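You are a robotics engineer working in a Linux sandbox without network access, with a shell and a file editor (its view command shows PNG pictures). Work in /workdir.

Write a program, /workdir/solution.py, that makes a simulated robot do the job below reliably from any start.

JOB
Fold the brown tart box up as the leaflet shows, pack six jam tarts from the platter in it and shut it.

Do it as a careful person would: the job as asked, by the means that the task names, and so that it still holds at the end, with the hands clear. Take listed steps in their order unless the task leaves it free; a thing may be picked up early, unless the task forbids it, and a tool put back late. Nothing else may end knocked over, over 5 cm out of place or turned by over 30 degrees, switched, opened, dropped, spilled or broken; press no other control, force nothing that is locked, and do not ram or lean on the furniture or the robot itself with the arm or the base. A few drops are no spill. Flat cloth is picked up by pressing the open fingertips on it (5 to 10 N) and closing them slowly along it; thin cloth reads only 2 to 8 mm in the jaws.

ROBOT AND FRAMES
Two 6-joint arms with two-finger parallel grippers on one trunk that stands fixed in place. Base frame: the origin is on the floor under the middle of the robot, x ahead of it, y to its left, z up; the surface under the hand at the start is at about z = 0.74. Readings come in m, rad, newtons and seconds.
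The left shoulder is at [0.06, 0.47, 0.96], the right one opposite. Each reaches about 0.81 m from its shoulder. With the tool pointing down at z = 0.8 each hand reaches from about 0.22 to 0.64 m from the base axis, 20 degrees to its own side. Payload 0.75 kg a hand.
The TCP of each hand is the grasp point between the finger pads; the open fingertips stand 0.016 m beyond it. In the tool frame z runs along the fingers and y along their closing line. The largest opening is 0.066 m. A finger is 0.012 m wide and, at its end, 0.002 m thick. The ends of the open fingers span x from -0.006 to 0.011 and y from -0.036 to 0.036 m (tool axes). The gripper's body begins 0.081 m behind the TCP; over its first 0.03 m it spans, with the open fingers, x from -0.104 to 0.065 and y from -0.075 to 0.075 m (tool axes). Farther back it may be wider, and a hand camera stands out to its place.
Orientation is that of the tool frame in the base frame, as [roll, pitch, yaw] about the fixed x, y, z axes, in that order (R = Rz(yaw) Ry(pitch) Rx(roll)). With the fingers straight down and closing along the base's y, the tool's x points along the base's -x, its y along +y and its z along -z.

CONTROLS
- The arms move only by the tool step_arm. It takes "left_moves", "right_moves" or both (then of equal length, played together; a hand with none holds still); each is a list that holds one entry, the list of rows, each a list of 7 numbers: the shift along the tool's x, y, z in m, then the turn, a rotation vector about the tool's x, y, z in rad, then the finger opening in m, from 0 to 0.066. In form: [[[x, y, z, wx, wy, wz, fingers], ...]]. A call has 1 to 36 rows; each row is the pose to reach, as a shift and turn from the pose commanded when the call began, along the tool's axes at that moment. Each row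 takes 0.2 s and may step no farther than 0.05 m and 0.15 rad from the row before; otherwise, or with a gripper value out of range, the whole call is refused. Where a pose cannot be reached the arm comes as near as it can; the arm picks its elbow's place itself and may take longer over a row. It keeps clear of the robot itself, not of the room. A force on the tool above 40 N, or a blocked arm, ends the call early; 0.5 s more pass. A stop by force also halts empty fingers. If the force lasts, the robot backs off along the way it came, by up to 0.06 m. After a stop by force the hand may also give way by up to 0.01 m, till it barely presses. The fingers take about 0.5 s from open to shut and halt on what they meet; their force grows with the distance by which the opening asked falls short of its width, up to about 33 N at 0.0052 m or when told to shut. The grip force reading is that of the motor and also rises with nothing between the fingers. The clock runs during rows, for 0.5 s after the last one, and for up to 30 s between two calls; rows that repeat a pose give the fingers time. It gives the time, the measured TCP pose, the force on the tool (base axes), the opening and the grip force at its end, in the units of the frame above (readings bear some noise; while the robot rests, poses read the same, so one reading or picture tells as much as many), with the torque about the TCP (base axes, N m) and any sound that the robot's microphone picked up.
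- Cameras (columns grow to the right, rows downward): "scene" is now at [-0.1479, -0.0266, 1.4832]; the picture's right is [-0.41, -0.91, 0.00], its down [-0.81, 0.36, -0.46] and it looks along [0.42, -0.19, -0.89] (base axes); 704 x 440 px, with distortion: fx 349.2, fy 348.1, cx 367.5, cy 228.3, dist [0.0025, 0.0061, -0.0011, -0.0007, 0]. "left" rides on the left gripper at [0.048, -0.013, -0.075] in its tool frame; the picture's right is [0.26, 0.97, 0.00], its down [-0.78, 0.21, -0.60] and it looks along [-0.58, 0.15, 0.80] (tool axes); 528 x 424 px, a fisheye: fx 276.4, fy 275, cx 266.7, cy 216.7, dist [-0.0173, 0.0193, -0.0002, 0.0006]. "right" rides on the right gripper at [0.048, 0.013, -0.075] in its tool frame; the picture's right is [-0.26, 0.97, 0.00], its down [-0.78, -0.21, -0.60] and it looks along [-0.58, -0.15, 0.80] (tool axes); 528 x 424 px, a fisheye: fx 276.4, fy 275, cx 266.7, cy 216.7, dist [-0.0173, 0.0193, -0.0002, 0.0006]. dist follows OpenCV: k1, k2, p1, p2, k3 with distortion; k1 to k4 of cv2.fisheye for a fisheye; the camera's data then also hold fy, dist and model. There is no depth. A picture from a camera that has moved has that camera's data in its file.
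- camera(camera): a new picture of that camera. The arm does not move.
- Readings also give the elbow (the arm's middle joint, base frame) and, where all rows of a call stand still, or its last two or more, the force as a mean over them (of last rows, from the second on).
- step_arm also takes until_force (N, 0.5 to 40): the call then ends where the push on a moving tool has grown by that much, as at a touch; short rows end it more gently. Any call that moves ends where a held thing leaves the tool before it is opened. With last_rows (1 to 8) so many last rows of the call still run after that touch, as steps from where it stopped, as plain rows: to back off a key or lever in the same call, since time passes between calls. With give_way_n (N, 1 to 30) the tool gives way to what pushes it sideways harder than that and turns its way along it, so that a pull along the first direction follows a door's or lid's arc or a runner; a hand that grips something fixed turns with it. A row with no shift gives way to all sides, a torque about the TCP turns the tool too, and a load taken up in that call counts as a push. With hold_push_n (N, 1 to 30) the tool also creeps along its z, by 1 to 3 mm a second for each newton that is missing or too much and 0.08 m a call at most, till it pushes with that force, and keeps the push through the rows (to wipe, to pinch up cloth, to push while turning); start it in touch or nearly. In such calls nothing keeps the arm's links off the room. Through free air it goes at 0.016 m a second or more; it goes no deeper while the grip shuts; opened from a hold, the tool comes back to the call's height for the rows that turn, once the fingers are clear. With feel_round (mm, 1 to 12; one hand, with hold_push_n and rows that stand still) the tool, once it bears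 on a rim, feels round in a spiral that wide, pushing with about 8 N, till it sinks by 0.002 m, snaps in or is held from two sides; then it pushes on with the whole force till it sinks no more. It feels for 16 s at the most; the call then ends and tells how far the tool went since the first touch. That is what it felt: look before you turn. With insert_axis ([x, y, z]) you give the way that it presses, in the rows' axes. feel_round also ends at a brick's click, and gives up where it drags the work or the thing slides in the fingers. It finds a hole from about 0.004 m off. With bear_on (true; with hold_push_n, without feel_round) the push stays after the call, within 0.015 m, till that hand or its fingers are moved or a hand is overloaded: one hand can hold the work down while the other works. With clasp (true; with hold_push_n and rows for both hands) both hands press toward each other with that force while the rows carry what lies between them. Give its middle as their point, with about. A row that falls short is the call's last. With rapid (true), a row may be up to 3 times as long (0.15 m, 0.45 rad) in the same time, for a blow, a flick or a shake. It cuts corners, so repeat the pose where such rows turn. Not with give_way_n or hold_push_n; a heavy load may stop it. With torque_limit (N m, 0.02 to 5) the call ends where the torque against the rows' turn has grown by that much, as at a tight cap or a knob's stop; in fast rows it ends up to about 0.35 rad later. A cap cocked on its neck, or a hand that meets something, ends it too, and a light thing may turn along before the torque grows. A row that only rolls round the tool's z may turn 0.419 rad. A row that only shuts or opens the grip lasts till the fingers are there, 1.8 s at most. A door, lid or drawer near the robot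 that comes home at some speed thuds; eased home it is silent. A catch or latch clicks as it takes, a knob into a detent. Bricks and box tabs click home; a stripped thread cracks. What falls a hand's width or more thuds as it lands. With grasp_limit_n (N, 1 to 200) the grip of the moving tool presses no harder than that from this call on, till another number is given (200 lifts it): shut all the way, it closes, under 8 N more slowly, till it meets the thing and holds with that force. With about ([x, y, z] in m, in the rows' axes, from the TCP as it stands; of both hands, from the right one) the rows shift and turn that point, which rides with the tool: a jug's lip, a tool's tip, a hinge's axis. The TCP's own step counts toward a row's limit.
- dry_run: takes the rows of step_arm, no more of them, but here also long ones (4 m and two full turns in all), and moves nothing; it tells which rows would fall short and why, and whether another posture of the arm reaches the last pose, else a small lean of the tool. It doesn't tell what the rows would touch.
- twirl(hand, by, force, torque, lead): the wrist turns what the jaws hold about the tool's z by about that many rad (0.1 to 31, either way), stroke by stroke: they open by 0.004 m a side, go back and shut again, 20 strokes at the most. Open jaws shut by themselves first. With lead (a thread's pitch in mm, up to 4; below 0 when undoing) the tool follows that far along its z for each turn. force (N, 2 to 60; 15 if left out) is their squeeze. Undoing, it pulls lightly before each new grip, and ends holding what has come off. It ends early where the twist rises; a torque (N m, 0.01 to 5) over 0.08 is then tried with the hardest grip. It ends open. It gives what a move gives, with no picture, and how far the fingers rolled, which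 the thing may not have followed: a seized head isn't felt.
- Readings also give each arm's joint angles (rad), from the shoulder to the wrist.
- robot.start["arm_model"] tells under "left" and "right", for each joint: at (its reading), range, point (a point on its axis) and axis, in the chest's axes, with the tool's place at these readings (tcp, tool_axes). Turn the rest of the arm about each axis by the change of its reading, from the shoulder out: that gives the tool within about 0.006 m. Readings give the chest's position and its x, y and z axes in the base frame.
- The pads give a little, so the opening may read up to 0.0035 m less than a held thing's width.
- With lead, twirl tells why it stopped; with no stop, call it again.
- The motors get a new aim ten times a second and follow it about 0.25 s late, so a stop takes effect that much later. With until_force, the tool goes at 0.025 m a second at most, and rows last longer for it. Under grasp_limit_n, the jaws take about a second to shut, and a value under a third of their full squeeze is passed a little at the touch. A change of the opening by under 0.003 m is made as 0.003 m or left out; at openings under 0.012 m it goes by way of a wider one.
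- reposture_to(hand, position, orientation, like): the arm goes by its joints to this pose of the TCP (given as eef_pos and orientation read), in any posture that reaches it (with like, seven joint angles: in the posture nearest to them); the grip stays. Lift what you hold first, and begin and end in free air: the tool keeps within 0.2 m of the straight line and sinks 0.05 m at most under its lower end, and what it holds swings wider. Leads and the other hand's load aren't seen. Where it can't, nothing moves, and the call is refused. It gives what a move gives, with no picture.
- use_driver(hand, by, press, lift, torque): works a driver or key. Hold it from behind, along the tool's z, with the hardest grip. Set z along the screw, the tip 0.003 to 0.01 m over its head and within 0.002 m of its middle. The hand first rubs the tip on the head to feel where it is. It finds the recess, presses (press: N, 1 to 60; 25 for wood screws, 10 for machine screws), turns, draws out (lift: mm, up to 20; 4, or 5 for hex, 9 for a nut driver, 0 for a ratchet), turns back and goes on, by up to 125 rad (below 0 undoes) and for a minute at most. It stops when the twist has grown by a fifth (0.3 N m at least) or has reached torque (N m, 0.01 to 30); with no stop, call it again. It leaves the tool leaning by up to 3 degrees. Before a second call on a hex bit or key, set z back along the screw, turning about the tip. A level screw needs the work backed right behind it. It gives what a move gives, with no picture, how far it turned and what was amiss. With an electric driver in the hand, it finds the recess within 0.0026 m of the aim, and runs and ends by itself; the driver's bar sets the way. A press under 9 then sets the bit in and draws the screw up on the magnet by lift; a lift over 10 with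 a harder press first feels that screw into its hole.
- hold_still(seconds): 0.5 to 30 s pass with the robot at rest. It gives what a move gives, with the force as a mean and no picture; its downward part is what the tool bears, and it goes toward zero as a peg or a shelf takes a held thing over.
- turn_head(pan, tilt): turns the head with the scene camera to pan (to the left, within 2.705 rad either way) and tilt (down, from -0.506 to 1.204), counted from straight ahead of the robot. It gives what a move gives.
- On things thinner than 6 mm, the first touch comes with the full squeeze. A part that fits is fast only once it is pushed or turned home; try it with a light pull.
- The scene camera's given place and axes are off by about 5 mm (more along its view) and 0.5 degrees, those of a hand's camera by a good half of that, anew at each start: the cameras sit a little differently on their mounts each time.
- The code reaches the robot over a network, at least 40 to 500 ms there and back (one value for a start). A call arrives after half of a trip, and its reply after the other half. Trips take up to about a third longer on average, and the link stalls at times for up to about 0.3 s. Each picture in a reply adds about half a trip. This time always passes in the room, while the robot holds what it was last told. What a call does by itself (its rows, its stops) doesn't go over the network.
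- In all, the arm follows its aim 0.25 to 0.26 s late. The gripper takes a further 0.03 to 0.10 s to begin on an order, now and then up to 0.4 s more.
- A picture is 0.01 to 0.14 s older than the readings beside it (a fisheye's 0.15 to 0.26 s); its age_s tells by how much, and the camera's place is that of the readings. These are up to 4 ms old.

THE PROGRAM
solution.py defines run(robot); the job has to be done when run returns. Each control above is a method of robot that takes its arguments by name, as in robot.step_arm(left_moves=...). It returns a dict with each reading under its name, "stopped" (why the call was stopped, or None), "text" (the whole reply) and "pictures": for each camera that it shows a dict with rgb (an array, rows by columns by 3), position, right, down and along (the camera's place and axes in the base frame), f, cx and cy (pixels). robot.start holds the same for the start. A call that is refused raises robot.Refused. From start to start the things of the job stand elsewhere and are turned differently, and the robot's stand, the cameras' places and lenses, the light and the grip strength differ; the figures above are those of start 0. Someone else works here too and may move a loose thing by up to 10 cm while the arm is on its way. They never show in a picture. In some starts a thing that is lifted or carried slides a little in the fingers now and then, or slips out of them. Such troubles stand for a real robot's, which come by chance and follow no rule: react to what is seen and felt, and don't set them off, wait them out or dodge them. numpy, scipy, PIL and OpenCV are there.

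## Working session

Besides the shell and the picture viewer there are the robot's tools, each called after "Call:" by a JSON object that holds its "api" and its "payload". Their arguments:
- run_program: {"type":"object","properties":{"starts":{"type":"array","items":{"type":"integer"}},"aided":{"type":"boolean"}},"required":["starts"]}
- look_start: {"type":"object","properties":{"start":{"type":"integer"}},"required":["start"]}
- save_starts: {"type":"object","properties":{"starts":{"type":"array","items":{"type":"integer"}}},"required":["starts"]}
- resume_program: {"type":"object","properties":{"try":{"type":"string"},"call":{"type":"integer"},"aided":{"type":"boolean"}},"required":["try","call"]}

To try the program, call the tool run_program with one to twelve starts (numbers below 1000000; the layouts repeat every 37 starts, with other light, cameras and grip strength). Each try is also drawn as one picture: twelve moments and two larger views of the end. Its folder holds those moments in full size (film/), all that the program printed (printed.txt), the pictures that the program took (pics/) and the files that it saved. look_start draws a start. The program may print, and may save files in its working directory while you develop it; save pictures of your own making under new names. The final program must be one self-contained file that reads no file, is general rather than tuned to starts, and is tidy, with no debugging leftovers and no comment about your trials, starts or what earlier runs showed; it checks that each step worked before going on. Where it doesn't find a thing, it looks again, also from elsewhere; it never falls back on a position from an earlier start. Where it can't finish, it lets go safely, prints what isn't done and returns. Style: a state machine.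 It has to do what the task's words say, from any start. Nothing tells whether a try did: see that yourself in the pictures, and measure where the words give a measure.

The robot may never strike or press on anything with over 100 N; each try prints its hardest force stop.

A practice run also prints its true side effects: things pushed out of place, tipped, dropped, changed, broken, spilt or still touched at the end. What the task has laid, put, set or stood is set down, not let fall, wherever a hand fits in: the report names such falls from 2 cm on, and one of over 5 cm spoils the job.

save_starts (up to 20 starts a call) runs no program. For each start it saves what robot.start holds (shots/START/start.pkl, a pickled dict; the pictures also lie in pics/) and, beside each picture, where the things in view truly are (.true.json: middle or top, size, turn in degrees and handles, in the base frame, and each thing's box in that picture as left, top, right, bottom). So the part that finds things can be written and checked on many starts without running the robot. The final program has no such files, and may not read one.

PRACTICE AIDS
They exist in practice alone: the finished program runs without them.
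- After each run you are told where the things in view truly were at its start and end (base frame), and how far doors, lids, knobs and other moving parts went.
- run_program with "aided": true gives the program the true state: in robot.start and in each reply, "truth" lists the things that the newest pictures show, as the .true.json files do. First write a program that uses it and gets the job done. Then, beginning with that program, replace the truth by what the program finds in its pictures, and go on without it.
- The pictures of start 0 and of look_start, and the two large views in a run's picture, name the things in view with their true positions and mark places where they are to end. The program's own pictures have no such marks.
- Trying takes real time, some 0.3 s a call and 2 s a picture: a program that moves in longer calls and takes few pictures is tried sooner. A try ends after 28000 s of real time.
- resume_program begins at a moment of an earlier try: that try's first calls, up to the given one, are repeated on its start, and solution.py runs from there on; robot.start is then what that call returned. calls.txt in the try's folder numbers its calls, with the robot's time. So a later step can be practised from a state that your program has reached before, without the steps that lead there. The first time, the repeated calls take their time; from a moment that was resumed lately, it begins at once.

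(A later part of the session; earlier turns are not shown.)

Call:
{"api": "run_program", "payload": {"starts": [89,91,92,94,95,97,98,101,103,106,108,110]}}

```text
start 89: the program ran to its end; ended at 1118 s after 671 calls; force stops 0; side effects: none; picture: runs/165_start89/film.png
truly, at the start (base frame, m): brown tart box middle [0.397, -0.21, 0.741], turned -179.0 degrees; jam tart middle [0.406, 0.161, 0.761], turned -19.0 degrees; brown tart box inside top [0.397, -0.211, 0.743], turned -179.0 degrees; jam tart middle [0.444, 0.247, 0.761], turned 57.0 degrees; jam tart middle [0.375, 0.084, 0.761], turned 23.0 degrees; jam tart middle [0.522, 0.209, 0.761], turned 21.0 degrees; jam tart middle [0.449, 0.047, 0.761], turned 11.0 degrees; jam tart middle [0.488, 0.13, 0.761], turned -2.0 degrees; brown tart box front wall middle [0.395, -0.086, 0.741], turned to -0.0 degrees (shut 90.0, open 0.0); brown tart box right front ear middle [0.277, -0.086, 0.741], turned to 0.0 degrees (shut 90.0, open 0.0); brown tart box wall top middle [0.395, -0.062, 0.741], turned to 0.0 degrees (shut 90.0, open 0.0); brown tart box inner wall middle [0.395, -0.037, 0.741], turned to 0.0 degrees (shut 90.0, open 0.0); brown tart box right side middle [0.278, -0.211, 0.741], turned to 0.0 degrees (shut 90.0, open 0.0); platter middle [0.447, 0.147, 0.745], turned -23.0 degrees; brown tart box left front ear middle [0.513, -0.083, 0.741], turned to 0.0 degrees (shut 90.0, open 0.0); brown tart box left side middle [0.515, -0.208, 0.741], turned to 0.0 degrees (shut 90.0, open 0.0)
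truly, at the end (base frame, m): brown tart box inside top [0.394, -0.163, 0.743], turned 179.0 degrees; brown tart box back wall middle [0.392, -0.264, 0.763], turned to 87.3 degrees (shut 90.0, open 0.0); brown tart box lid middle [0.394, -0.168, 0.781], turned to 94.7 degrees (shut 90.0, open 0.0); brown tart box right lid wing middle [0.303, -0.164, 0.764], turned to 92.8 degrees (shut 90.0, open 0.0); brown tart box right side middle [0.297, -0.159, 0.763], turned to 89.4 degrees (shut 90.0, open 0.0)
truly, parts that move: brown tart box front wall turns from 90 (shut) to 0 (open) degrees: -0 at the start, -0 to 90.7 on the way, 89.4 at the end; brown tart box right front ear turns from 90 (shut) to 0 (open) degrees: 0 at the start, -0.4 to 90 on the way, 89.5 at the end; brown tart box wall top turns from 90 (shut) to 0 (open) degrees: 0 at the start, 0 to 81.8 on the way, 81.6 at the end; brown tart box inner wall turns from 90 (shut) to 0 (open) degrees: 0 at the start, 0 to 125.1 on the way, 97.4 at the end; brown tart box right side turns from 90 (shut) to 0 (open) degrees: 0 at the start, 0 to 134.6 on the way, 89.4 at the end; brown tart box left front ear turns from 90 (shut) to 0 (open) degrees: 0 at the start, -1.1 to 90 on the way, 89.5 at the end; brown tart box left side turns from 90 (shut) to 0 (open) degrees: 0 at the start, -0.1 to 135.2 on the way, 89.4 at the end; brown tart box right lid wing turns from 90 (shut) to 0 (open) degrees: 0 at the start, -0.1 to 172 on the way, 92.8 at the end

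start 91: the program ran to its end; ended at 1265 s after 778 calls; force stops 0; side effects: none; picture: runs/165_start91/film.png
truly, at the start (base frame, m): brown tart box middle [0.438, -0.087, 0.741], turned 179.0 degrees; jam tart middle [0.363, 0.246, 0.761], turned 160.0 degrees; brown tart box inside top [0.438, -0.089, 0.743], turned 179.0 degrees; jam tart middle [0.557, 0.246, 0.761], turned 162.0 degrees; jam tart middle [0.482, 0.208, 0.761], turned 120.0 degrees; jam tart middle [0.524, 0.322, 0.761], turned 150.0 degrees; jam tart middle [0.441, 0.285, 0.761], turned 137.0 degrees; jam tart middle [0.398, 0.167, 0.761], turned -163.0 degrees; brown tart box right side middle [0.32, -0.085, 0.741], turned to 0.0 degrees (shut 90.0, open 0.0); brown tart box right front ear middle [0.322, 0.04, 0.741], turned to 0.0 degrees (shut 90.0, open 0.0); platter middle [0.461, 0.245, 0.745], turned 116.0 degrees; brown tart box right back ear middle [0.318, -0.208, 0.741], turned to 0.0 degrees (shut 90.0, open 0.0); brown tart box front wall middle [0.44, 0.036, 0.741], turned to -0.0 degrees (shut 90.0, open 0.0); brown tart box wall top middle [0.44, 0.061, 0.741], turned to 0.0 degrees (shut 90.0, open 0.0); brown tart box inner wall middle [0.441, 0.085, 0.741], turned to 0.0 degrees (shut 90.0, open 0.0); brown tart box back wall middle [0.436, -0.21, 0.741], turned to -0.0 degrees (shut 90.0, open 0.0)
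truly, at the end (base frame, m): brown tart box inside top [0.397, -0.157, 0.743], turned 180.0 degrees; brown tart box back wall middle [0.397, -0.258, 0.763], turned to 87.2 degrees (shut 90.0, open 0.0); platter middle [0.461, 0.245, 0.745], turned 116.0 degrees; brown tart box lid middle [0.397, -0.163, 0.781], turned to 94.7 degrees (shut 90.0, open 0.0); brown tart box right lid wing middle [0.306, -0.16, 0.764], turned to 92.1 degrees (shut 90.0, open 0.0); brown tart box right side middle [0.3, -0.155, 0.763], turned to 89.4 degrees (shut 90.0, open 0.0)
truly, parts that move: brown tart box right side turns from 90 (shut) to 0 (open) degrees: 0 at the start, -0.1 to 134.8 on the way, 89.4 at the end; brown tart box right front ear turns from 90 (shut) to 0 (open) degrees: 0 at the start, -0.5 to 91.6 on the way, 89.5 at the end; brown tart box right back ear turns from 90 (shut) to 0 (open) degrees: 0 at the start, -0.2 to 165.4 on the way, 86.7 at the end; brown tart box front wall turns from 90 (shut) to 0 (open) degrees: -0 at the start, -0 to 90.7 on the way, 89.4 at the end; brown tart box wall top turns from 90 (shut) to 0 (open) degrees: 0 at the start, 0 to 83.5 on the way, 83.4 at the end; brown tart box inner wall turns from 90 (shut) to 0 (open) degrees: 0 at the start, 0 to 126 on the way, 95.7 at the end; brown tart box back wall turns from 90 (shut) to 0 (open) degrees: -0 at the start, -2.7 to 90.6 on the way, 87.2 at the end; brown tart box left side turns from 90 (shut) to 0 (open) degrees: 0 at the start, -0.1 to 136.1 on the way, 89.4 at the end
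Trying again, as the left hand slid off the inner wall.
Trying again, as the left hand slid off the inner wall.

start 92: the program ran to its end; ended at 1284 s after 712 calls; force stops 0; side effects: none; picture: runs/165_start92/film.png
truly, at the start (base frame, m): brown tart box middle [0.349, -0.063, 0.741], turned 173.0 degrees; jam tart middle [0.428, 0.27, 0.761], turned -22.0 degrees; brown tart box inside top [0.348, -0.065, 0.743], turned 173.0 degrees; jam tart middle [0.425, 0.396, 0.761], turned 38.0 degrees; jam tart middle [0.306, 0.264, 0.761], turned 4.0 degrees; jam tart middle [0.361, 0.327, 0.761], turned -38.0 degrees; jam tart middle [0.486, 0.334, 0.761], turned 2.0 degrees; jam tart middle [0.364, 0.205, 0.761], turned -8.0 degrees; brown tart box right front ear middle [0.248, 0.077, 0.741], turned to 0.0 degrees (shut 90.0, open 0.0); brown tart box right side middle [0.232, -0.048, 0.741], turned to 0.0 degrees (shut 90.0, open 0.0); brown tart box front wall middle [0.365, 0.059, 0.741], turned to -0.0 degrees (shut 90.0, open 0.0); brown tart box wall top middle [0.368, 0.084, 0.741], turned to 0.0 degrees (shut 90.0, open 0.0); brown tart box inner wall middle [0.371, 0.108, 0.741], turned to 0.0 degrees (shut 90.0, open 0.0); brown tart box left front ear middle [0.482, 0.046, 0.741], turned to 0.0 degrees (shut 90.0, open 0.0); brown tart box right back ear middle [0.216, -0.169, 0.741], turned to 0.0 degrees (shut 90.0, open 0.0); brown tart box left side middle [0.466, -0.078, 0.741], turned to 0.0 degrees (shut 90.0, open 0.0)
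truly, at the end (base frame, m): brown tart box inside top [0.398, -0.16, 0.743], turned 180.0 degrees; platter middle [0.395, 0.3, 0.745], turned -43.0 degrees; brown tart box back wall middle [0.398, -0.261, 0.763], turned to 87.3 degrees (shut 90.0, open 0.0); brown tart box lid middle [0.398, -0.165, 0.781], turned to 94.7 degrees (shut 90.0, open 0.0); brown tart box right lid wing middle [0.307, -0.163, 0.764], turned to 92.5 degrees (shut 90.0, open 0.0); brown tart box right side middle [0.301, -0.158, 0.763], turned to 89.4 degrees (shut 90.0, open 0.0)
truly, parts that move: brown tart box right front ear turns from 90 (shut) to 0 (open) degrees: 0 at the start, -0.1 to 90.1 on the way, 89.5 at the end; brown tart box right side turns from 90 (shut) to 0 (open) degrees: 0 at the start, -0.1 to 133.7 on the way, 89.4 at the end; brown tart box front wall turns from 90 (shut) to 0 (open) degrees: -0 at the start, -0 to 90.8 on the way, 89.4 at the end; brown tart box wall top turns from 90 (shut) to 0 (open) degrees: 0 at the start, 0 to 80.5 on the way, 80.1 at the end; brown tart box inner wall turns from 90 (shut) to 0 (open) degrees: 0 at the start, 0 to 136.9 on the way, 98.8 at the end; brown tart box left front ear turns from 90 (shut) to 0 (open) degrees: 0 at the start, -1.4 to 89.9 on the way, 89.5 at the end; brown tart box right back ear turns from 90 (shut) to 0 (open) degrees: 0 at the start, -1.1 to 165 on the way, 87.6 at the end; brown tart box left side turns from 90 (shut) to 0 (open) degrees: 0 at the start, -0.1 to 135.9 on the way, 89.4 at the end
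Trying again, as the left hand slid off the inner wall.

start 94: the program ran to its end; ended at 1406 s after 721 calls; force stops 0; side effects: none; picture: runs/165_start94/film.png
truly, at the start (base frame, m): brown tart box middle [0.407, -0.183, 0.741], turned 149.0 degrees; jam tart middle [0.454, 0.107, 0.761], turned -79.0 degrees; brown tart box inside top [0.407, -0.184, 0.743], turned 149.0 degrees; jam tart middle [0.381, 0.154, 0.761], turned -102.0 degrees; jam tart middle [0.356, 0.273, 0.761], turned -77.0 degrees; jam tart middle [0.306, 0.206, 0.761], turned -89.0 degrees; jam tart middle [0.426, 0.229, 0.761], turned -119.0 degrees; jam tart middle [0.504, 0.177, 0.761], turned -42.0 degrees; brown tart box right front ear middle [0.37, -0.015, 0.741], turned to 0.0 degrees (shut 90.0, open 0.0); brown tart box right side middle [0.306, -0.123, 0.741], turned to 0.0 degrees (shut 90.0, open 0.0); brown tart box front wall middle [0.47, -0.077, 0.741], turned to -0.0 degrees (shut 90.0, open 0.0); brown tart box wall top middle [0.483, -0.055, 0.741], turned to 0.0 degrees (shut 90.0, open 0.0); brown tart box inner wall middle [0.495, -0.034, 0.741], turned to 0.0 degrees (shut 90.0, open 0.0); brown tart box right back ear middle [0.244, -0.228, 0.741], turned to 0.0 degrees (shut 90.0, open 0.0); platter middle [0.405, 0.191, 0.745], turned -123.0 degrees; brown tart box back wall middle [0.345, -0.289, 0.741], turned to -0.0 degrees (shut 90.0, open 0.0)
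truly, at the end (base frame, m): brown tart box middle [0.41, -0.192, 0.741], turned 169.0 degrees; jam tart middle [0.454, 0.107, 0.761], turned -79.0 degrees; brown tart box inside top [0.41, -0.193, 0.743], turned 169.0 degrees; jam tart middle [0.381, 0.154, 0.761], turned -102.0 degrees; jam tart middle [0.356, 0.273, 0.761], turned -77.0 degrees; jam tart middle [0.306, 0.206, 0.761], turned -89.0 degrees; jam tart middle [0.426, 0.229, 0.761], turned -119.0 degrees; jam tart middle [0.504, 0.177, 0.761], turned -42.0 degrees; brown tart box lid flap middle [0.347, -0.526, 0.827], turned to 0.0 degrees (shut 90.0, open 0.0); brown tart box right lid wing middle [0.26, -0.403, 0.791], turned to 0.7 degrees (shut 90.0, open 0.0); brown tart box lid middle [0.367, -0.42, 0.79], turned to -2.4 degrees (shut 90.0, open 0.0); brown tart box left lid wing middle [0.473, -0.443, 0.791], turned to 0.3 degrees (shut 90.0, open 0.0); brown tart box right back ear middle [0.312, -0.275, 0.77], turned to 86.2 degrees (shut 90.0, open 0.0); brown tart box back wall middle [0.388, -0.311, 0.75], turned to 21.9 degrees (shut 90.0, open 0.0); brown tart box left back ear middle [0.47, -0.305, 0.769], turned to 86.0 degrees (shut 90.0, open 0.0); brown tart box right side middle [0.308, -0.172, 0.762], turned to 70.3 degrees (shut 90.0, open 0.0)
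truly, parts that move: brown tart box right front ear turns from 90 (shut) to 0 (open) degrees: 0 at the start, -0.7 to 124.5 on the way, 68.9 at the end; brown tart box right side turns from 90 (shut) to 0 (open) degrees: 0 at the start, 0 to 134.8 on the way, 70.3 at the end; brown tart box front wall turns from 90 (shut) to 0 (open) degrees: -0 at the start, -0 to 61.5 on the way, 14.9 at the end; brown tart box wall top turns from 90 (shut) to 0 (open) degrees: 0 at the start, 0 to 14.5 on the way, 2.1 at the end; brown tart box inner wall turns from 90 (shut) to 0 (open) degrees: 0 at the start, 0 to 127.4 on the way, 75.1 at the end; brown tart box right back ear turns from 90 (shut) to 0 (open) degrees: 0 at the start, -0.1 to 165.9 on the way, 86.2 at the end; brown tart box back wall turns from 90 (shut) to 0 (open) degrees: -0 at the start, -2.4 to 25.1 on the way, 21.9 at the end; brown tart box left front ear turns from 90 (shut) to 0 (open) degrees: -0 at the start, -1.8 to 95.5 on the way, 60 at the end
Trying again, as the left hand slid off the inner wall.
Trying again, as the left hand slid off the inner wall.
Trying again, as the left hand slid off the inner wall.
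Trying again, as the left hand slid off the inner wall.
Trying again, as the left hand slid off the inner wall.
Trying again, as the left hand slid off the inner wall.
Trying again, as the left hand slid off the inner wall.
Trying again, as the left hand slid off the inner wall.
Trying again, as the left hand slid off the inner wall.
Trying again, as the left hand slid off the inner wall.
Trying again, as the left hand slid off the inner wall.
Trying again, as the left hand slid off the inner wall.
Giving up: the front wall is not latched, and nothing after that is done.

start 95: the program ran to its end; ended at 1195 s after 677 calls; force stops 0; side effects: none; picture: runs/165_start95/film.png
truly, at the start (base frame, m): brown tart box middle [0.304, -0.181, 0.741], turned -175.0 degrees; jam tart middle [0.447, 0.192, 0.761], turned 81.0 degrees; brown tart box inside top [0.304, -0.183, 0.743], turned -175.0 degrees; jam tart middle [0.525, 0.143, 0.761], turned 95.0 degrees; jam tart middle [0.48, 0.074, 0.761], turned 106.0 degrees; jam tart middle [0.326, 0.161, 0.761], turned 141.0 degrees; jam tart middle [0.372, 0.234, 0.761], turned 104.0 degrees; jam tart middle [0.407, 0.114, 0.761], turned 64.0 degrees; platter middle [0.426, 0.153, 0.745], turned 60.0 degrees; brown tart box front wall middle [0.293, -0.059, 0.741], turned to -0.0 degrees (shut 90.0, open 0.0); brown tart box wall top middle [0.291, -0.034, 0.741], turned to 0.0 degrees (shut 90.0, open 0.0); brown tart box left front ear middle [0.41, -0.046, 0.741], turned to 0.0 degrees (shut 90.0, open 0.0); brown tart box inner wall middle [0.289, -0.009, 0.741], turned to 0.0 degrees (shut 90.0, open 0.0); brown tart box left side middle [0.421, -0.171, 0.741], turned to 0.0 degrees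 (shut 90.0, open 0.0); brown tart box right front ear middle [0.175, -0.067, 0.741], turned to 0.0 degrees (shut 90.0, open 0.0); brown tart box right side middle [0.186, -0.192, 0.741], turned to 0.0 degrees (shut 90.0, open 0.0)
truly, at the end (base frame, m): brown tart box inside top [0.397, -0.153, 0.743], turned -180.0 degrees; brown tart box back wall middle [0.397, -0.254, 0.763], turned to 87.2 degrees (shut 90.0, open 0.0); brown tart box lid middle [0.397, -0.158, 0.781], turned to 94.7 degrees (shut 90.0, open 0.0); brown tart box right lid wing middle [0.305, -0.156, 0.764], turned to 90.1 degrees (shut 90.0, open 0.0); brown tart box right side middle [0.3, -0.152, 0.763], turned to 89.4 degrees (shut 90.0, open 0.0)
truly, parts that move: brown tart box front wall turns from 90 (shut) to 0 (open) degrees: -0 at the start, -0 to 90.7 on the way, 89.4 at the end; brown tart box wall top turns from 90 (shut) to 0 (open) degrees: 0 at the start, 0 to 80.2 on the way, 80.1 at the end; brown tart box left front ear turns from 90 (shut) to 0 (open) degrees: 0 at the start, -1.7 to 90.1 on the way, 89.5 at the end; brown tart box inner wall turns from 90 (shut) to 0 (open) degrees: 0 at the start, 0 to 125.7 on the way, 98.9 at the end; brown tart box left side turns from 90 (shut) to 0 (open) degrees: 0 at the start, -0.1 to 136.4 on the way, 89.4 at the end; brown tart box right front ear turns from 90 (shut) to 0 (open) degrees: 0 at the start, 0 to 90.1 on the way, 89.5 at the end; brown tart box right side turns from 90 (shut) to 0 (open) degrees: 0 at the start, -0.1 to 125.1 on the way, 89.4 at the end; brown tart box back wall turns from 90 (shut) to 0 (open) degrees: -0 at the start, -2.4 to 90.6 on the way, 87.2 at the end

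start 97: the program ran to its end; ended at 1335 s after 695 calls; force stops 0; side effects: none; picture: runs/165_start97/film.png
truly, at the start (base frame, m): brown tart box middle [0.5, -0.221, 0.741], turned -168.0 degrees; jam tart middle [0.592, 0.145, 0.761], turned -62.0 degrees; brown tart box inside top [0.501, -0.222, 0.743], turned -168.0 degrees; jam tart middle [0.45, 0.276, 0.761], turned -60.0 degrees; jam tart middle [0.62, 0.227, 0.761], turned -26.0 degrees; jam tart middle [0.422, 0.198, 0.761], turned -72.0 degrees; jam tart middle [0.531, 0.254, 0.761], turned -102.0 degrees; jam tart middle [0.509, 0.169, 0.761], turned -85.0 degrees; brown tart box right front ear middle [0.359, -0.122, 0.741], turned to 0.0 degrees (shut 90.0, open 0.0); brown tart box inner wall middle [0.465, -0.052, 0.741], turned to 0.0 degrees (shut 90.0, open 0.0); brown tart box wall top middle [0.47, -0.076, 0.741], turned to 0.0 degrees (shut 90.0, open 0.0); brown tart box front wall middle [0.475, -0.1, 0.741], turned to -0.0 degrees (shut 90.0, open 0.0); platter middle [0.521, 0.212, 0.745], turned -107.0 degrees; brown tart box right side middle [0.385, -0.245, 0.741], turned to 0.0 degrees (shut 90.0, open 0.0); brown tart box left front ear middle [0.59, -0.074, 0.741], turned to 0.0 degrees (shut 90.0, open 0.0); brown tart box left side middle [0.616, -0.196, 0.741], turned to 0.0 degrees (shut 90.0, open 0.0)
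truly, at the end (base frame, m): brown tart box inside top [0.39, -0.164, 0.743], turned 178.0 degrees; brown tart box back wall middle [0.387, -0.265, 0.763], turned to 87.2 degrees (shut 90.0, open 0.0); brown tart box lid middle [0.39, -0.17, 0.781], turned to 94.7 degrees (shut 90.0, open 0.0); brown tart box right lid wing middle [0.299, -0.165, 0.764], turned to 92.8 degrees (shut 90.0, open 0.0); brown tart box right side middle [0.293, -0.16, 0.763], turned to 89.4 degrees (shut 90.0, open 0.0)
truly, parts that move: brown tart box right front ear turns from 90 (shut) to 0 (open) degrees: 0 at the start, 0 to 90 on the way, 89.5 at the end; brown tart box inner wall turns from 90 (shut) to 0 (open) degrees: 0 at the start, 0 to 128 on the way, 97.4 at the end; brown tart box wall top turns from 90 (shut) to 0 (open) degrees: 0 at the start, 0 to 81.8 on the way, 81.7 at the end; brown tart box front wall turns from 90 (shut) to 0 (open) degrees: -0 at the start, -0 to 90.7 on the way, 89.4 at the end; brown tart box right side turns from 90 (shut) to 0 (open) degrees: 0 at the start, 0 to 131.8 on the way, 89.4 at the end; brown tart box left front ear turns from 90 (shut) to 0 (open) degrees: 0 at the start, -1.8 to 90 on the way, 89.5 at the end; brown tart box left side turns from 90 (shut) to 0 (open) degrees: 0 at the start, -0.1 to 136.5 on the way, 89.4 at the end; brown tart box right lid wing turns from 90 (shut) to 0 (open) degrees: 0 at the start, -0.3 to 172 on the way, 92.8 at the end

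start 98: the program ran to its end; ended at 1177 s after 657 calls; force stops 0; side effects: none; picture: runs/165_start98/film.png
truly, at the start (base frame, m): brown tart box middle [0.538, -0.243, 0.741], turned 172.0 degrees; jam tart middle [0.411, 0.193, 0.761], turned 156.0 degrees; brown tart box inside top [0.538, -0.244, 0.743], turned 172.0 degrees; jam tart middle [0.436, 0.276, 0.761], turned 120.0 degrees; jam tart middle [0.608, 0.229, 0.761], turned 110.0 degrees; jam tart middle [0.501, 0.169, 0.761], turned 80.0 degrees; jam tart middle [0.52, 0.255, 0.761], turned 97.0 degrees; jam tart middle [0.583, 0.15, 0.761], turned 122.0 degrees; brown tart box right front ear middle [0.438, -0.103, 0.741], turned to 0.0 degrees (shut 90.0, open 0.0); brown tart box right side middle [0.421, -0.227, 0.741], turned to 0.0 degrees (shut 90.0, open 0.0); brown tart box wall top middle [0.558, -0.096, 0.741], turned to 0.0 degrees (shut 90.0, open 0.0); brown tart box inner wall middle [0.561, -0.072, 0.741], turned to 0.0 degrees (shut 90.0, open 0.0); brown tart box front wall middle [0.555, -0.121, 0.741], turned to -0.0 degrees (shut 90.0, open 0.0); brown tart box right back ear middle [0.405, -0.349, 0.741], turned to 0.0 degrees (shut 90.0, open 0.0); platter middle [0.509, 0.212, 0.745], turned 76.0 degrees; brown tart box back wall middle [0.522, -0.365, 0.741], turned to -0.0 degrees (shut 90.0, open 0.0)
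truly, at the end (base frame, m): brown tart box inside top [0.396, -0.157, 0.743], turned 179.0 degrees; brown tart box back wall middle [0.395, -0.258, 0.763], turned to 87.2 degrees (shut 90.0, open 0.0); brown tart box lid middle [0.396, -0.162, 0.781], turned to 94.7 degrees (shut 90.0, open 0.0); brown tart box right lid wing middle [0.304, -0.159, 0.764], turned to 91.2 degrees (shut 90.0, open 0.0); brown tart box right side middle [0.299, -0.154, 0.763], turned to 89.4 degrees (shut 90.0, open 0.0)
truly, parts that move: brown tart box right front ear turns from 90 (shut) to 0 (open) degrees: 0 at the start, -0.2 to 90 on the way, 89.5 at the end; brown tart box right side turns from 90 (shut) to 0 (open) degrees: 0 at the start, 0 to 134.4 on the way, 89.4 at the end; brown tart box wall top turns from 90 (shut) to 0 (open) degrees: 0 at the start, 0 to 87.5 on the way, 87.4 at the end; brown tart box inner wall turns from 90 (shut) to 0 (open) degrees: 0 at the start, 0 to 125.6 on the way, 91.8 at the end; brown tart box front wall turns from 90 (shut) to 0 (open) degrees: -0 at the start, -0 to 90.7 on the way, 89.3 at the end; brown tart box right back ear turns from 90 (shut) to 0 (open) degrees: 0 at the start, 0 to 164.8 on the way, 90.2 at the end; brown tart box back wall turns from 90 (shut) to 0 (open) degrees: -0 at the start, -2.6 to 90.6 on the way, 87.2 at the end; brown tart box right lid wing turns from 90 (shut) to 0 (open) degrees: 0 at the start, -0.1 to 172 on the way, 91.2 at the end

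start 101: the program ran to its end; ended at 1208 s after 696 calls; force stops 0; side effects: none; picture: runs/165_start101/film.png
truly, at the start (base frame, m): brown tart box middle [0.338, -0.246, 0.741], turned 149.0 degrees; jam tart middle [0.422, 0.296, 0.761], turned -138.0 degrees; brown tart box inside top [0.337, -0.247, 0.743], turned 149.0 degrees; jam tart middle [0.323, 0.13, 0.761], turned -140.0 degrees; jam tart middle [0.409, 0.12, 0.761], turned -104.0 degrees; jam tart middle [0.417, 0.213, 0.761], turned 180.0 degrees; jam tart middle [0.34, 0.307, 0.761], turned -150.0 degrees; jam tart middle [0.33, 0.216, 0.761], turned -164.0 degrees; brown tart box right front ear middle [0.302, -0.077, 0.741], turned to 0.0 degrees (shut 90.0, open 0.0); brown tart box inner wall middle [0.427, -0.098, 0.741], turned to 0.0 degrees (shut 90.0, open 0.0); brown tart box wall top middle [0.415, -0.119, 0.741], turned to 0.0 degrees (shut 90.0, open 0.0); brown tart box front wall middle [0.402, -0.14, 0.741], turned to -0.0 degrees (shut 90.0, open 0.0); brown tart box right side middle [0.237, -0.185, 0.741], turned to 0.0 degrees (shut 90.0, open 0.0); platter middle [0.374, 0.214, 0.745], turned 175.0 degrees; brown tart box left front ear middle [0.504, -0.2, 0.741], turned to 0.0 degrees (shut 90.0, open 0.0); brown tart box right back ear middle [0.173, -0.29, 0.741], turned to 0.0 degrees (shut 90.0, open 0.0)
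truly, at the end (base frame, m): brown tart box inside top [0.397, -0.155, 0.743], turned 179.0 degrees; brown tart box back wall middle [0.395, -0.256, 0.763], turned to 87.3 degrees (shut 90.0, open 0.0); platter middle [0.374, 0.214, 0.745], turned 175.0 degrees; brown tart box lid middle [0.397, -0.16, 0.781], turned to 94.7 degrees (shut 90.0, open 0.0); brown tart box right lid wing middle [0.305, -0.156, 0.764], turned to 92.3 degrees (shut 90.0, open 0.0); brown tart box right side middle [0.3, -0.152, 0.763], turned to 89.4 degrees (shut 90.0, open 0.0)
truly, parts that move: brown tart box right front ear turns from 90 (shut) to 0 (open) degrees: 0 at the start, -0.6 to 90 on the way, 89.5 at the end; brown tart box inner wall turns from 90 (shut) to 0 (open) degrees: 0 at the start, 0 to 126.7 on the way, 96.7 at the end; brown tart box wall top turns from 90 (shut) to 0 (open) degrees: 0 at the start, 0 to 82.6 on the way, 82.4 at the end; brown tart box front wall turns from 90 (shut) to 0 (open) degrees: -0 at the start, -0 to 90.7 on the way, 89.4 at the end; brown tart box right side turns from 90 (shut) to 0 (open) degrees: 0 at the start, 0 to 134.8 on the way, 89.4 at the end; brown tart box left front ear turns from 90 (shut) to 0 (open) degrees: 0 at the start, -1.9 to 89.9 on the way, 89.5 at the end; brown tart box right back ear turns from 90 (shut) to 0 (open) degrees: 0 at the start, -0.2 to 162.8 on the way, 88.7 at the end; brown tart box left lid wing turns from 90 (shut) to 0 (open) degrees: 0 at the start, -0.4 to 168 on the way, 88 at the end
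Trying again, as a tart isn't where it should be.

start 103: the program ran to its end; ended at 1383 s after 704 calls; force stops 0; side effects: none; picture: runs/165_start103/film.png
truly, at the start (base frame, m): brown tart box middle [0.397, -0.112, 0.741], turned 157.0 degrees; jam tart middle [0.529, 0.252, 0.761], turned 119.0 degrees; brown tart box inside top [0.397, -0.114, 0.743], turned 157.0 degrees; jam tart middle [0.49, 0.33, 0.761], turned 136.0 degrees; jam tart middle [0.411, 0.294, 0.761], turned 159.0 degrees; jam tart middle [0.444, 0.214, 0.761], turned -165.0 degrees; jam tart middle [0.574, 0.366, 0.761], turned 149.0 degrees; jam tart middle [0.604, 0.288, 0.761], turned 161.0 degrees; brown tart box right side middle [0.289, -0.066, 0.741], turned to 0.0 degrees (shut 90.0, open 0.0); brown tart box right front ear middle [0.338, 0.05, 0.741], turned to 0.0 degrees (shut 90.0, open 0.0); brown tart box front wall middle [0.446, 0.001, 0.741], turned to -0.0 degrees (shut 90.0, open 0.0); brown tart box wall top middle [0.455, 0.024, 0.741], turned to 0.0 degrees (shut 90.0, open 0.0); brown tart box inner wall middle [0.465, 0.047, 0.741], turned to 0.0 degrees (shut 90.0, open 0.0); brown tart box right back ear middle [0.241, -0.178, 0.741], turned to 0.0 degrees (shut 90.0, open 0.0); brown tart box back wall middle [0.349, -0.225, 0.741], turned to -0.0 degrees (shut 90.0, open 0.0); brown tart box left side middle [0.506, -0.158, 0.741], turned to 0.0 degrees (shut 90.0, open 0.0)
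truly, at the end (base frame, m): brown tart box inside top [0.388, -0.157, 0.743], turned -180.0 degrees; brown tart box back wall middle [0.388, -0.258, 0.763], turned to 87.3 degrees (shut 90.0, open 0.0); platter middle [0.509, 0.29, 0.745], turned 114.0 degrees; brown tart box lid middle [0.388, -0.162, 0.781], turned to 94.6 degrees (shut 90.0, open 0.0); brown tart box right lid wing middle [0.297, -0.16, 0.764], turned to 91.6 degrees (shut 90.0, open 0.0); brown tart box right side middle [0.291, -0.155, 0.763], turned to 89.4 degrees (shut 90.0, open 0.0)
truly, parts that move: brown tart box right side turns from 90 (shut) to 0 (open) degrees: 0 at the start, 0 to 134.9 on the way, 89.4 at the end; brown tart box right front ear turns from 90 (shut) to 0 (open) degrees: 0 at the start, -0.7 to 90 on the way, 89.5 at the end; brown tart box front wall turns from 90 (shut) to 0 (open) degrees: -0 at the start, -0 to 90.7 on the way, 89.4 at the end; brown tart box wall top turns from 90 (shut) to 0 (open) degrees: 0 at the start, -0.2 to 81 on the way, 80.7 at the end; brown tart box inner wall turns from 90 (shut) to 0 (open) degrees: 0 at the start, 0 to 135.2 on the way, 98.2 at the end; brown tart box right back ear turns from 90 (shut) to 0 (open) degrees: 0 at the start, -0.3 to 164.1 on the way, 89 at the end; brown tart box back wall turns from 90 (shut) to 0 (open) degrees: -0 at the start, -2.4 to 90.6 on the way, 87.3 at the end; brown tart box left side turns from 90 (shut) to 0 (open) degrees: 0 at the start, 0 to 136.1 on the way, 89.4 at the end
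Trying again, as the left hand slid off the inner wall.

start 106: the program ran to its end; ended at 1336 s after 765 calls; force stops 1, the hardest at 40 N; side effects: none; picture: runs/165_start106/film.png
truly, at the start (base frame, m): brown tart box middle [0.312, -0.268, 0.741], turned 149.0 degrees; jam tart middle [0.442, 0.234, 0.761], turned 19.0 degrees; brown tart box inside top [0.311, -0.27, 0.743], turned 149.0 degrees; jam tart middle [0.325, 0.19, 0.761], turned -21.0 degrees; jam tart middle [0.366, 0.274, 0.761], turned 55.0 degrees; jam tart middle [0.364, 0.074, 0.761], turned 9.0 degrees; jam tart middle [0.291, 0.114, 0.761], turned 21.0 degrees; jam tart middle [0.406, 0.155, 0.761], turned -4.0 degrees; platter middle [0.365, 0.174, 0.745], turned -26.0 degrees; brown tart box right front ear middle [0.275, -0.1, 0.741], turned to 0.0 degrees (shut 90.0, open 0.0); brown tart box inner wall middle [0.4, -0.12, 0.741], turned to 0.0 degrees (shut 90.0, open 0.0); brown tart box wall top middle [0.388, -0.141, 0.741], turned to 0.0 degrees (shut 90.0, open 0.0); brown tart box front wall middle [0.375, -0.162, 0.741], turned to -0.0 degrees (shut 90.0, open 0.0); brown tart box right side middle [0.21, -0.208, 0.741], turned to 0.0 degrees (shut 90.0, open 0.0); brown tart box left front ear middle [0.477, -0.221, 0.741], turned to -0.0 degrees (shut 90.0, open 0.0); brown tart box left side middle [0.413, -0.329, 0.741], turned to 0.0 degrees (shut 90.0, open 0.0)
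truly, at the end (base frame, m): brown tart box inside top [0.393, -0.159, 0.743], turned 180.0 degrees; brown tart box back wall middle [0.392, -0.26, 0.763], turned to 87.2 degrees (shut 90.0, open 0.0); brown tart box lid middle [0.393, -0.164, 0.781], turned to 94.7 degrees (shut 90.0, open 0.0); brown tart box right lid wing middle [0.301, -0.161, 0.764], turned to 90.5 degrees (shut 90.0, open 0.0); brown tart box right side middle [0.296, -0.156, 0.763], turned to 89.4 degrees (shut 90.0, open 0.0); platter middle [0.365, 0.174, 0.745], turned -26.0 degrees
truly, parts that move: brown tart box right front ear turns from 90 (shut) to 0 (open) degrees: 0 at the start, -0.1 to 93.2 on the way, 89.5 at the end; brown tart box inner wall turns from 90 (shut) to 0 (open) degrees: 0 at the start, 0 to 130.7 on the way, 95.3 at the end; brown tart box wall top turns from 90 (shut) to 0 (open) degrees: 0 at the start, -0.1 to 84.6 on the way, 83.9 at the end; brown tart box front wall turns from 90 (shut) to 0 (open) degrees: -0 at the start, -0 to 90.7 on the way, 89.4 at the end; brown tart box right side turns from 90 (shut) to 0 (open) degrees: 0 at the start, -0.1 to 133 on the way, 89.4 at the end; brown tart box left front ear turns from 90 (shut) to 0 (open) degrees: -0 at the start, -1.9 to 90.5 on the way, 89.5 at the end; brown tart box left side turns from 90 (shut) to 0 (open) degrees: 0 at the start, -0.1 to 136.4 on the way, 89.4 at the end; brown tart box left back ear turns from 90 (shut) to 0 (open) degrees: 0 at the start, -2.1 to 164.1 on the way, 85.9 at the end
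Trying again, as the right hand was stopped (stopped in row 25 (right hand): the force on the tool passed its limit at 40 N (the readings are from after the stop); the commanded pose is now the measured one).
Trying again, as the left hand slid off the inner wall.
Trying again, as the left hand slid off the inner wall.
Trying again, as a tart isn't where it should be.
Trying again, as the left hand lost its hold.

start 108: the program ran to its end; ended at 1273 s after 730 calls; force stops 0; side effects: none; picture: runs/165_start108/film.png
truly, at the start (base frame, m): brown tart box middle [0.297, -0.303, 0.741], turned -174.0 degrees; jam tart middle [0.379, 0.13, 0.761], turned -123.0 degrees; brown tart box inside top [0.298, -0.304, 0.743], turned -174.0 degrees; jam tart middle [0.327, 0.206, 0.761], turned -110.0 degrees; jam tart middle [0.447, 0.184, 0.761], turned -140.0 degrees; jam tart middle [0.43, 0.061, 0.761], turned -100.0 degrees; jam tart middle [0.502, 0.109, 0.761], turned -63.0 degrees; jam tart middle [0.397, 0.251, 0.761], turned -98.0 degrees; brown tart box inner wall middle [0.278, -0.131, 0.741], turned to 0.0 degrees (shut 90.0, open 0.0); brown tart box wall top middle [0.281, -0.155, 0.741], turned to 0.0 degrees (shut 90.0, open 0.0); brown tart box left front ear middle [0.401, -0.165, 0.741], turned to 0.0 degrees (shut 90.0, open 0.0); brown tart box front wall middle [0.284, -0.18, 0.741], turned to -0.0 degrees (shut 90.0, open 0.0); platter middle [0.414, 0.157, 0.745], turned -144.0 degrees; brown tart box right front ear middle [0.166, -0.191, 0.741], turned to 0.0 degrees (shut 90.0, open 0.0); brown tart box left side middle [0.415, -0.29, 0.741], turned to 0.0 degrees (shut 90.0, open 0.0); brown tart box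 right side middle [0.18, -0.316, 0.741], turned to 0.0 degrees (shut 90.0, open 0.0)
truly, at the end (base frame, m): brown tart box inside top [0.398, -0.152, 0.743], turned -179.0 degrees; brown tart box back wall middle [0.401, -0.253, 0.763], turned to 87.3 degrees (shut 90.0, open 0.0); brown tart box lid middle [0.399, -0.157, 0.781], turned to 94.7 degrees (shut 90.0, open 0.0); brown tart box right lid wing middle [0.307, -0.157, 0.764], turned to 92.0 degrees (shut 90.0, open 0.0); brown tart box right side middle [0.302, -0.152, 0.763], turned to 89.4 degrees (shut 90.0, open 0.0)
truly, parts that move: brown tart box inner wall turns from 90 (shut) to 0 (open) degrees: 0 at the start, 0 to 131.4 on the way, 95.6 at the end; brown tart box wall top turns from 90 (shut) to 0 (open) degrees: 0 at the start, -3.1 to 83.6 on the way, 83.5 at the end; brown tart box left front ear turns from 90 (shut) to 0 (open) degrees: 0 at the start, -2 to 90.1 on the way, 89.5 at the end; brown tart box front wall turns from 90 (shut) to 0 (open) degrees: -0 at the start, -0 to 90.7 on the way, 89.4 at the end; brown tart box right front ear turns from 90 (shut) to 0 (open) degrees: 0 at the start, -0.9 to 94.8 on the way, 89.5 at the end; brown tart box left side turns from 90 (shut) to 0 (open) degrees: 0 at the start, -0.1 to 136.6 on the way, 89.4 at the end; brown tart box right side turns from 90 (shut) to 0 (open) degrees: 0 at the start, -0.1 to 135.1 on the way, 89.4 at the end; brown tart box back wall turns from 90 (shut) to 0 (open) degrees: -0 at the start, -2.5 to 90.6 on the way, 87.3 at the end
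Trying again, as the left hand slid off the inner wall.
Trying again, as a tart isn't where it should be.

start 110: the program ran to its end; ended at 1321 s after 775 calls; force stops 0; side effects: none; picture: runs/165_start110/film.png
truly, at the start (base frame, m): brown tart box middle [0.422, -0.278, 0.741], turned 157.0 degrees; jam tart middle [0.467, 0.056, 0.761], turned -54.0 degrees; brown tart box inside top [0.421, -0.28, 0.743], turned 157.0 degrees; jam tart middle [0.378, 0.035, 0.761], turned -40.0 degrees; jam tart middle [0.44, 0.14, 0.761], turned -70.0 degrees; jam tart middle [0.531, 0.164, 0.761], turned 6.0 degrees; jam tart middle [0.36, 0.116, 0.761], turned -28.0 degrees; jam tart middle [0.55, 0.08, 0.761], turned -30.0 degrees; brown tart box right side middle [0.313, -0.233, 0.741], turned to 0.0 degrees (shut 90.0, open 0.0); brown tart box right front ear middle [0.361, -0.117, 0.741], turned to 0.0 degrees (shut 90.0, open 0.0); brown tart box front wall middle [0.469, -0.164, 0.741], turned to -0.0 degrees (shut 90.0, open 0.0); brown tart box wall top middle [0.479, -0.141, 0.741], turned to 0.0 degrees (shut 90.0, open 0.0); brown tart box inner wall middle [0.488, -0.119, 0.741], turned to 0.0 degrees (shut 90.0, open 0.0); brown tart box right back ear middle [0.266, -0.346, 0.741], turned to 0.0 degrees (shut 90.0, open 0.0); brown tart box back wall middle [0.374, -0.392, 0.741], turned to -0.0 degrees (shut 90.0, open 0.0); brown tart box left side middle [0.531, -0.324, 0.741], turned to 0.0 degrees (shut 90.0, open 0.0)
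truly, at the end (base frame, m): brown tart box inside top [0.397, -0.157, 0.743], turned 178.0 degrees; brown tart box back wall middle [0.394, -0.258, 0.763], turned to 87.2 degrees (shut 90.0, open 0.0); brown tart box lid middle [0.397, -0.162, 0.781], turned to 94.7 degrees (shut 90.0, open 0.0); brown tart box right lid wing middle [0.305, -0.157, 0.764], turned to 90.7 degrees (shut 90.0, open 0.0); brown tart box right side middle [0.3, -0.152, 0.763], turned to 89.4 degrees (shut 90.0, open 0.0)
truly, parts that move: brown tart box right side turns from 90 (shut) to 0 (open) degrees: 0 at the start, 0 to 134.8 on the way, 89.4 at the end; brown tart box right front ear turns from 90 (shut) to 0 (open) degrees: 0 at the start, -1.1 to 90.9 on the way, 89.5 at the end; brown tart box front wall turns from 90 (shut) to 0 (open) degrees: -0 at the start, -0 to 90.8 on the way, 89.4 at the end; brown tart box wall top turns from 90 (shut) to 0 (open) degrees: 0 at the start, 0 to 84 on the way, 83.8 at the end; brown tart box inner wall turns from 90 (shut) to 0 (open) degrees: 0 at the start, 0 to 130.8 on the way, 95.3 at the end; brown tart box right back ear turns from 90 (shut) to 0 (open) degrees: 0 at the start, -0.2 to 162.2 on the way, 85.7 at the end; brown tart box back wall turns from 90 (shut) to 0 (open) degrees: -0 at the start, -2.5 to 90.6 on the way, 87.2 at the end; brown tart box left side turns from 90 (shut) to 0 (open) degrees: 0 at the start, -0.1 to 136.4 on the way, 89.4 at the end
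Trying again, as the left hand slid off the inner wall.
Trying again, as the left hand slid off the inner wall.
```

```bash
cd /workdir && cmp solution.py dev/cand_165.py && python t/ends.py 165 && ls runs | grep '^165' && cat runs/165_start94/printed.txt
```

```text
165_start101
165_start103
165_start106
165_start108
165_start110
165_start89
165_start91
165_start92
165_start94
165_start95
165_start97
165_start98
Trying again, as the left hand slid off the inner wall.
Trying again, as the left hand slid off the inner wall.
Trying again, as the left hand slid off the inner wall.
Trying again, as the left hand slid off the inner wall.
Trying again, as the left hand slid off the inner wall.
Trying again, as the left hand slid off the inner wall.
Trying again, as the left hand slid off the inner wall.
Trying again, as the left hand slid off the inner wall.
Trying again, as the left hand slid off the inner wall.
Trying again, as the left hand slid off the inner wall.
Trying again, as the left hand slid off the inner wall.
Trying again, as the left hand slid off the inner wall.
Giving up: the front wall is not latched, and nothing after that is done.
```

View /workdir/runs/165_start94/film.png

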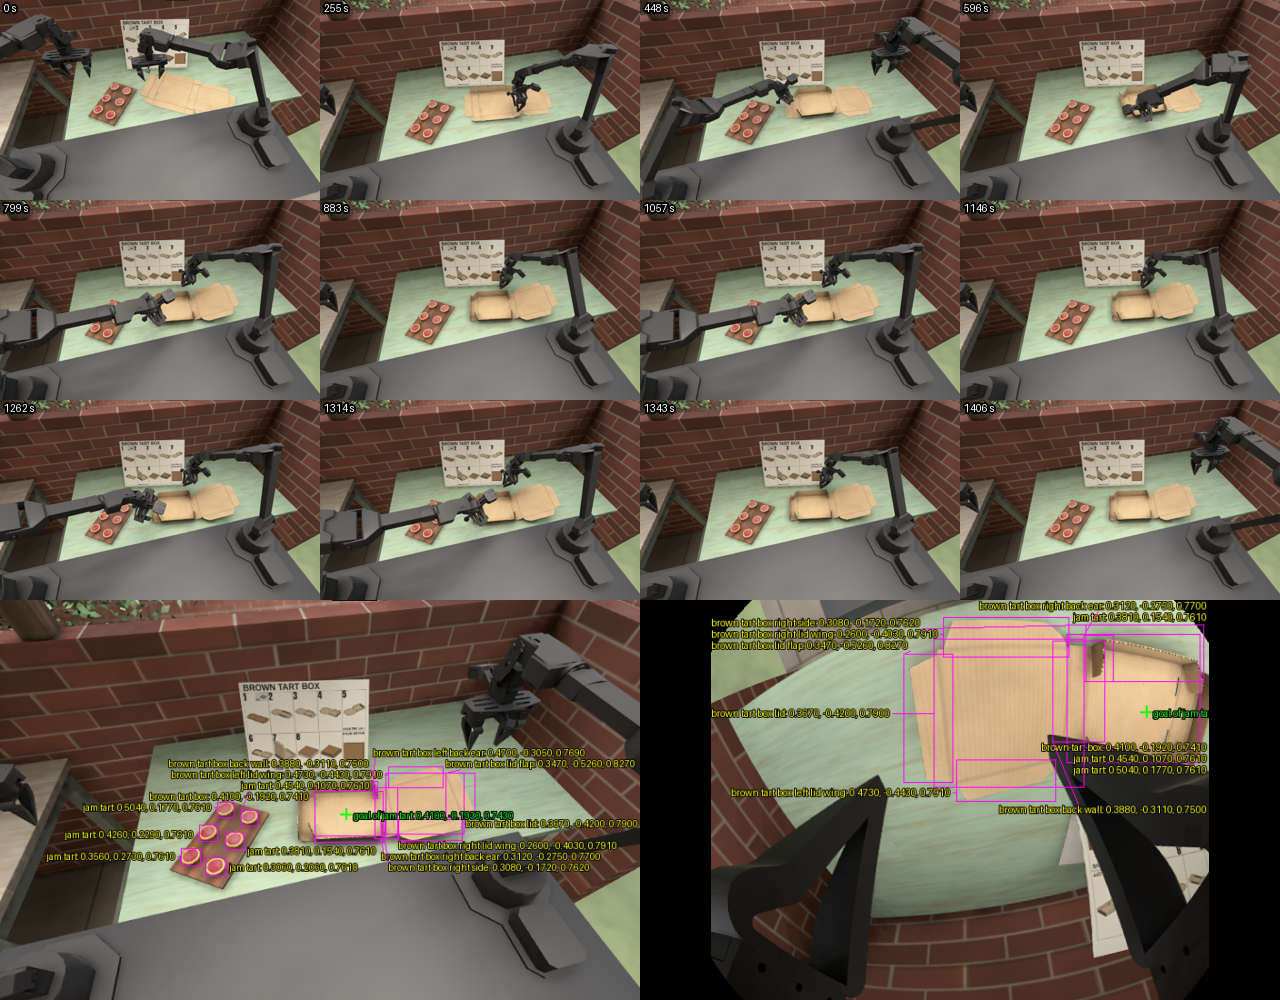

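View /tmp/ends.png

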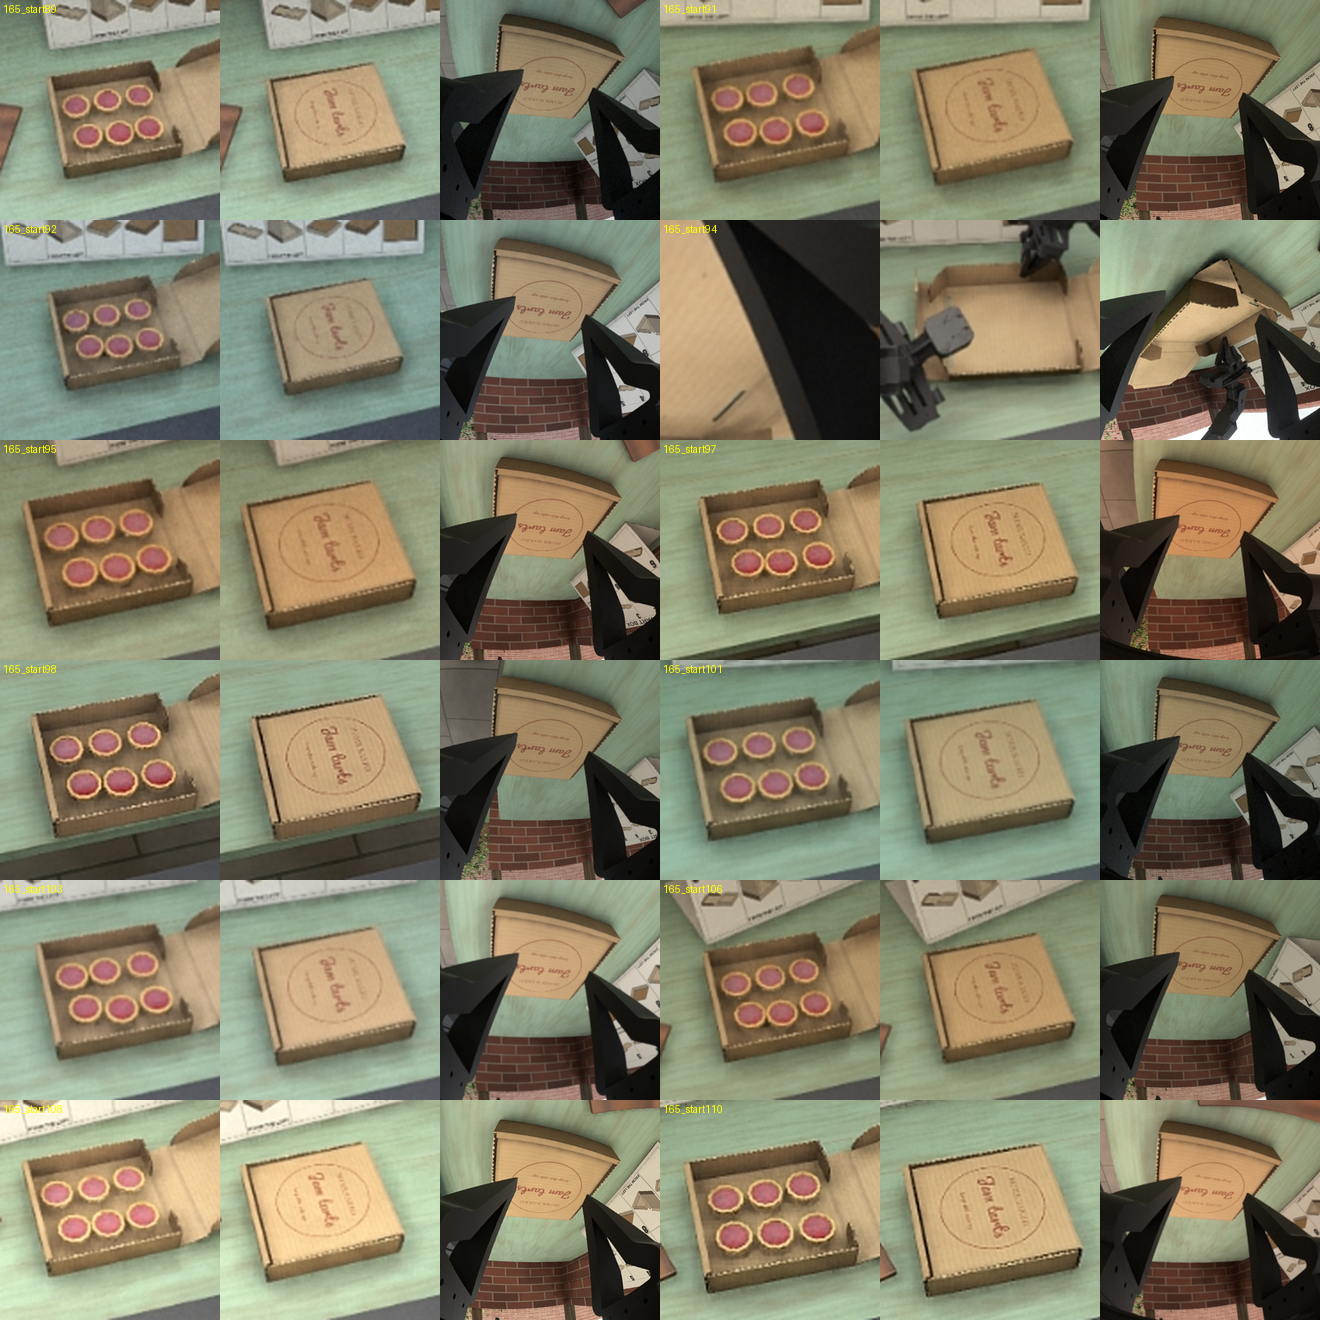

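```bash
cd /workdir && ls src dev t && wc -l src/* && grep -n "slid off" src/*.py
```

```text
dev:
__pycache__
ba.py
ba2.py
base.py
cam.py
cand_157.py
cand_159.py
cand_165.py
dbg.py
dry.py
ed.py
ex.py
fallback_146.py
feas.py
fit0.py
har.py
kin.py
last.sh
lib.py
mont.py
ops.py
ops2.py
ops3.py
ops4.py
p1_geometry.py
p2_box.py
p3_vision.py
p4_motion.py
p5_room.py
p6_work.py
p7_scene.py
v
x1.py
x20.py
x21.py
x22.py

src:
a_geometry.py
b_box.py
c_pictures.py
d_things.py
e_estimate.py
f_motion.py
g_room.py
h_holds.py
i_scene.py
j_placing.py
k_tray.py
l_front.py
m_lid.py
n_tarts.py
o_machine.py

t:
a.py
c1.py
common.py
dbg141.py
ends.py
ex.py
feas.py
feas2.py
feas3.py
fit_old.py
fs.py
fs2.py
gen.py
hh.py
layouts.pkl
layouts2.pkl
levers.py
lf.py
lf2.py
lf3.py
lf4.py
lst.py
m30.py
mall.sh
maps.py
mock.py
mock_bg.py
nr.py
nr2.py
ov.py
pal.py
panels.py
panels2.py
pst.py
ranges.py
refit.py
review.py
sol.py
surv.py
things.py
tm.py
top.py
why.py
why2.py
wt.py
   123 src/a_geometry.py
   131 src/b_box.py
   115 src/c_pictures.py
    89 src/d_things.py
   340 src/e_estimate.py
   222 src/f_motion.py
   114 src/g_room.py
   246 src/h_holds.py
   181 src/i_scene.py
   252 src/j_placing.py
   314 src/k_tray.py
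   192 src/l_front.py
   195 src/m_lid.py
   187 src/n_tarts.py
   306 src/o_machine.py
  3007 total
src/f_motion.py:18:    """Fingertips slid off what they pressed on."""
src/l_front.py:118:            raise Slip("the left hand slid off the inner wall")
src/l_front.py:155:                raise Slip("the right hand slid off the front wall")
```

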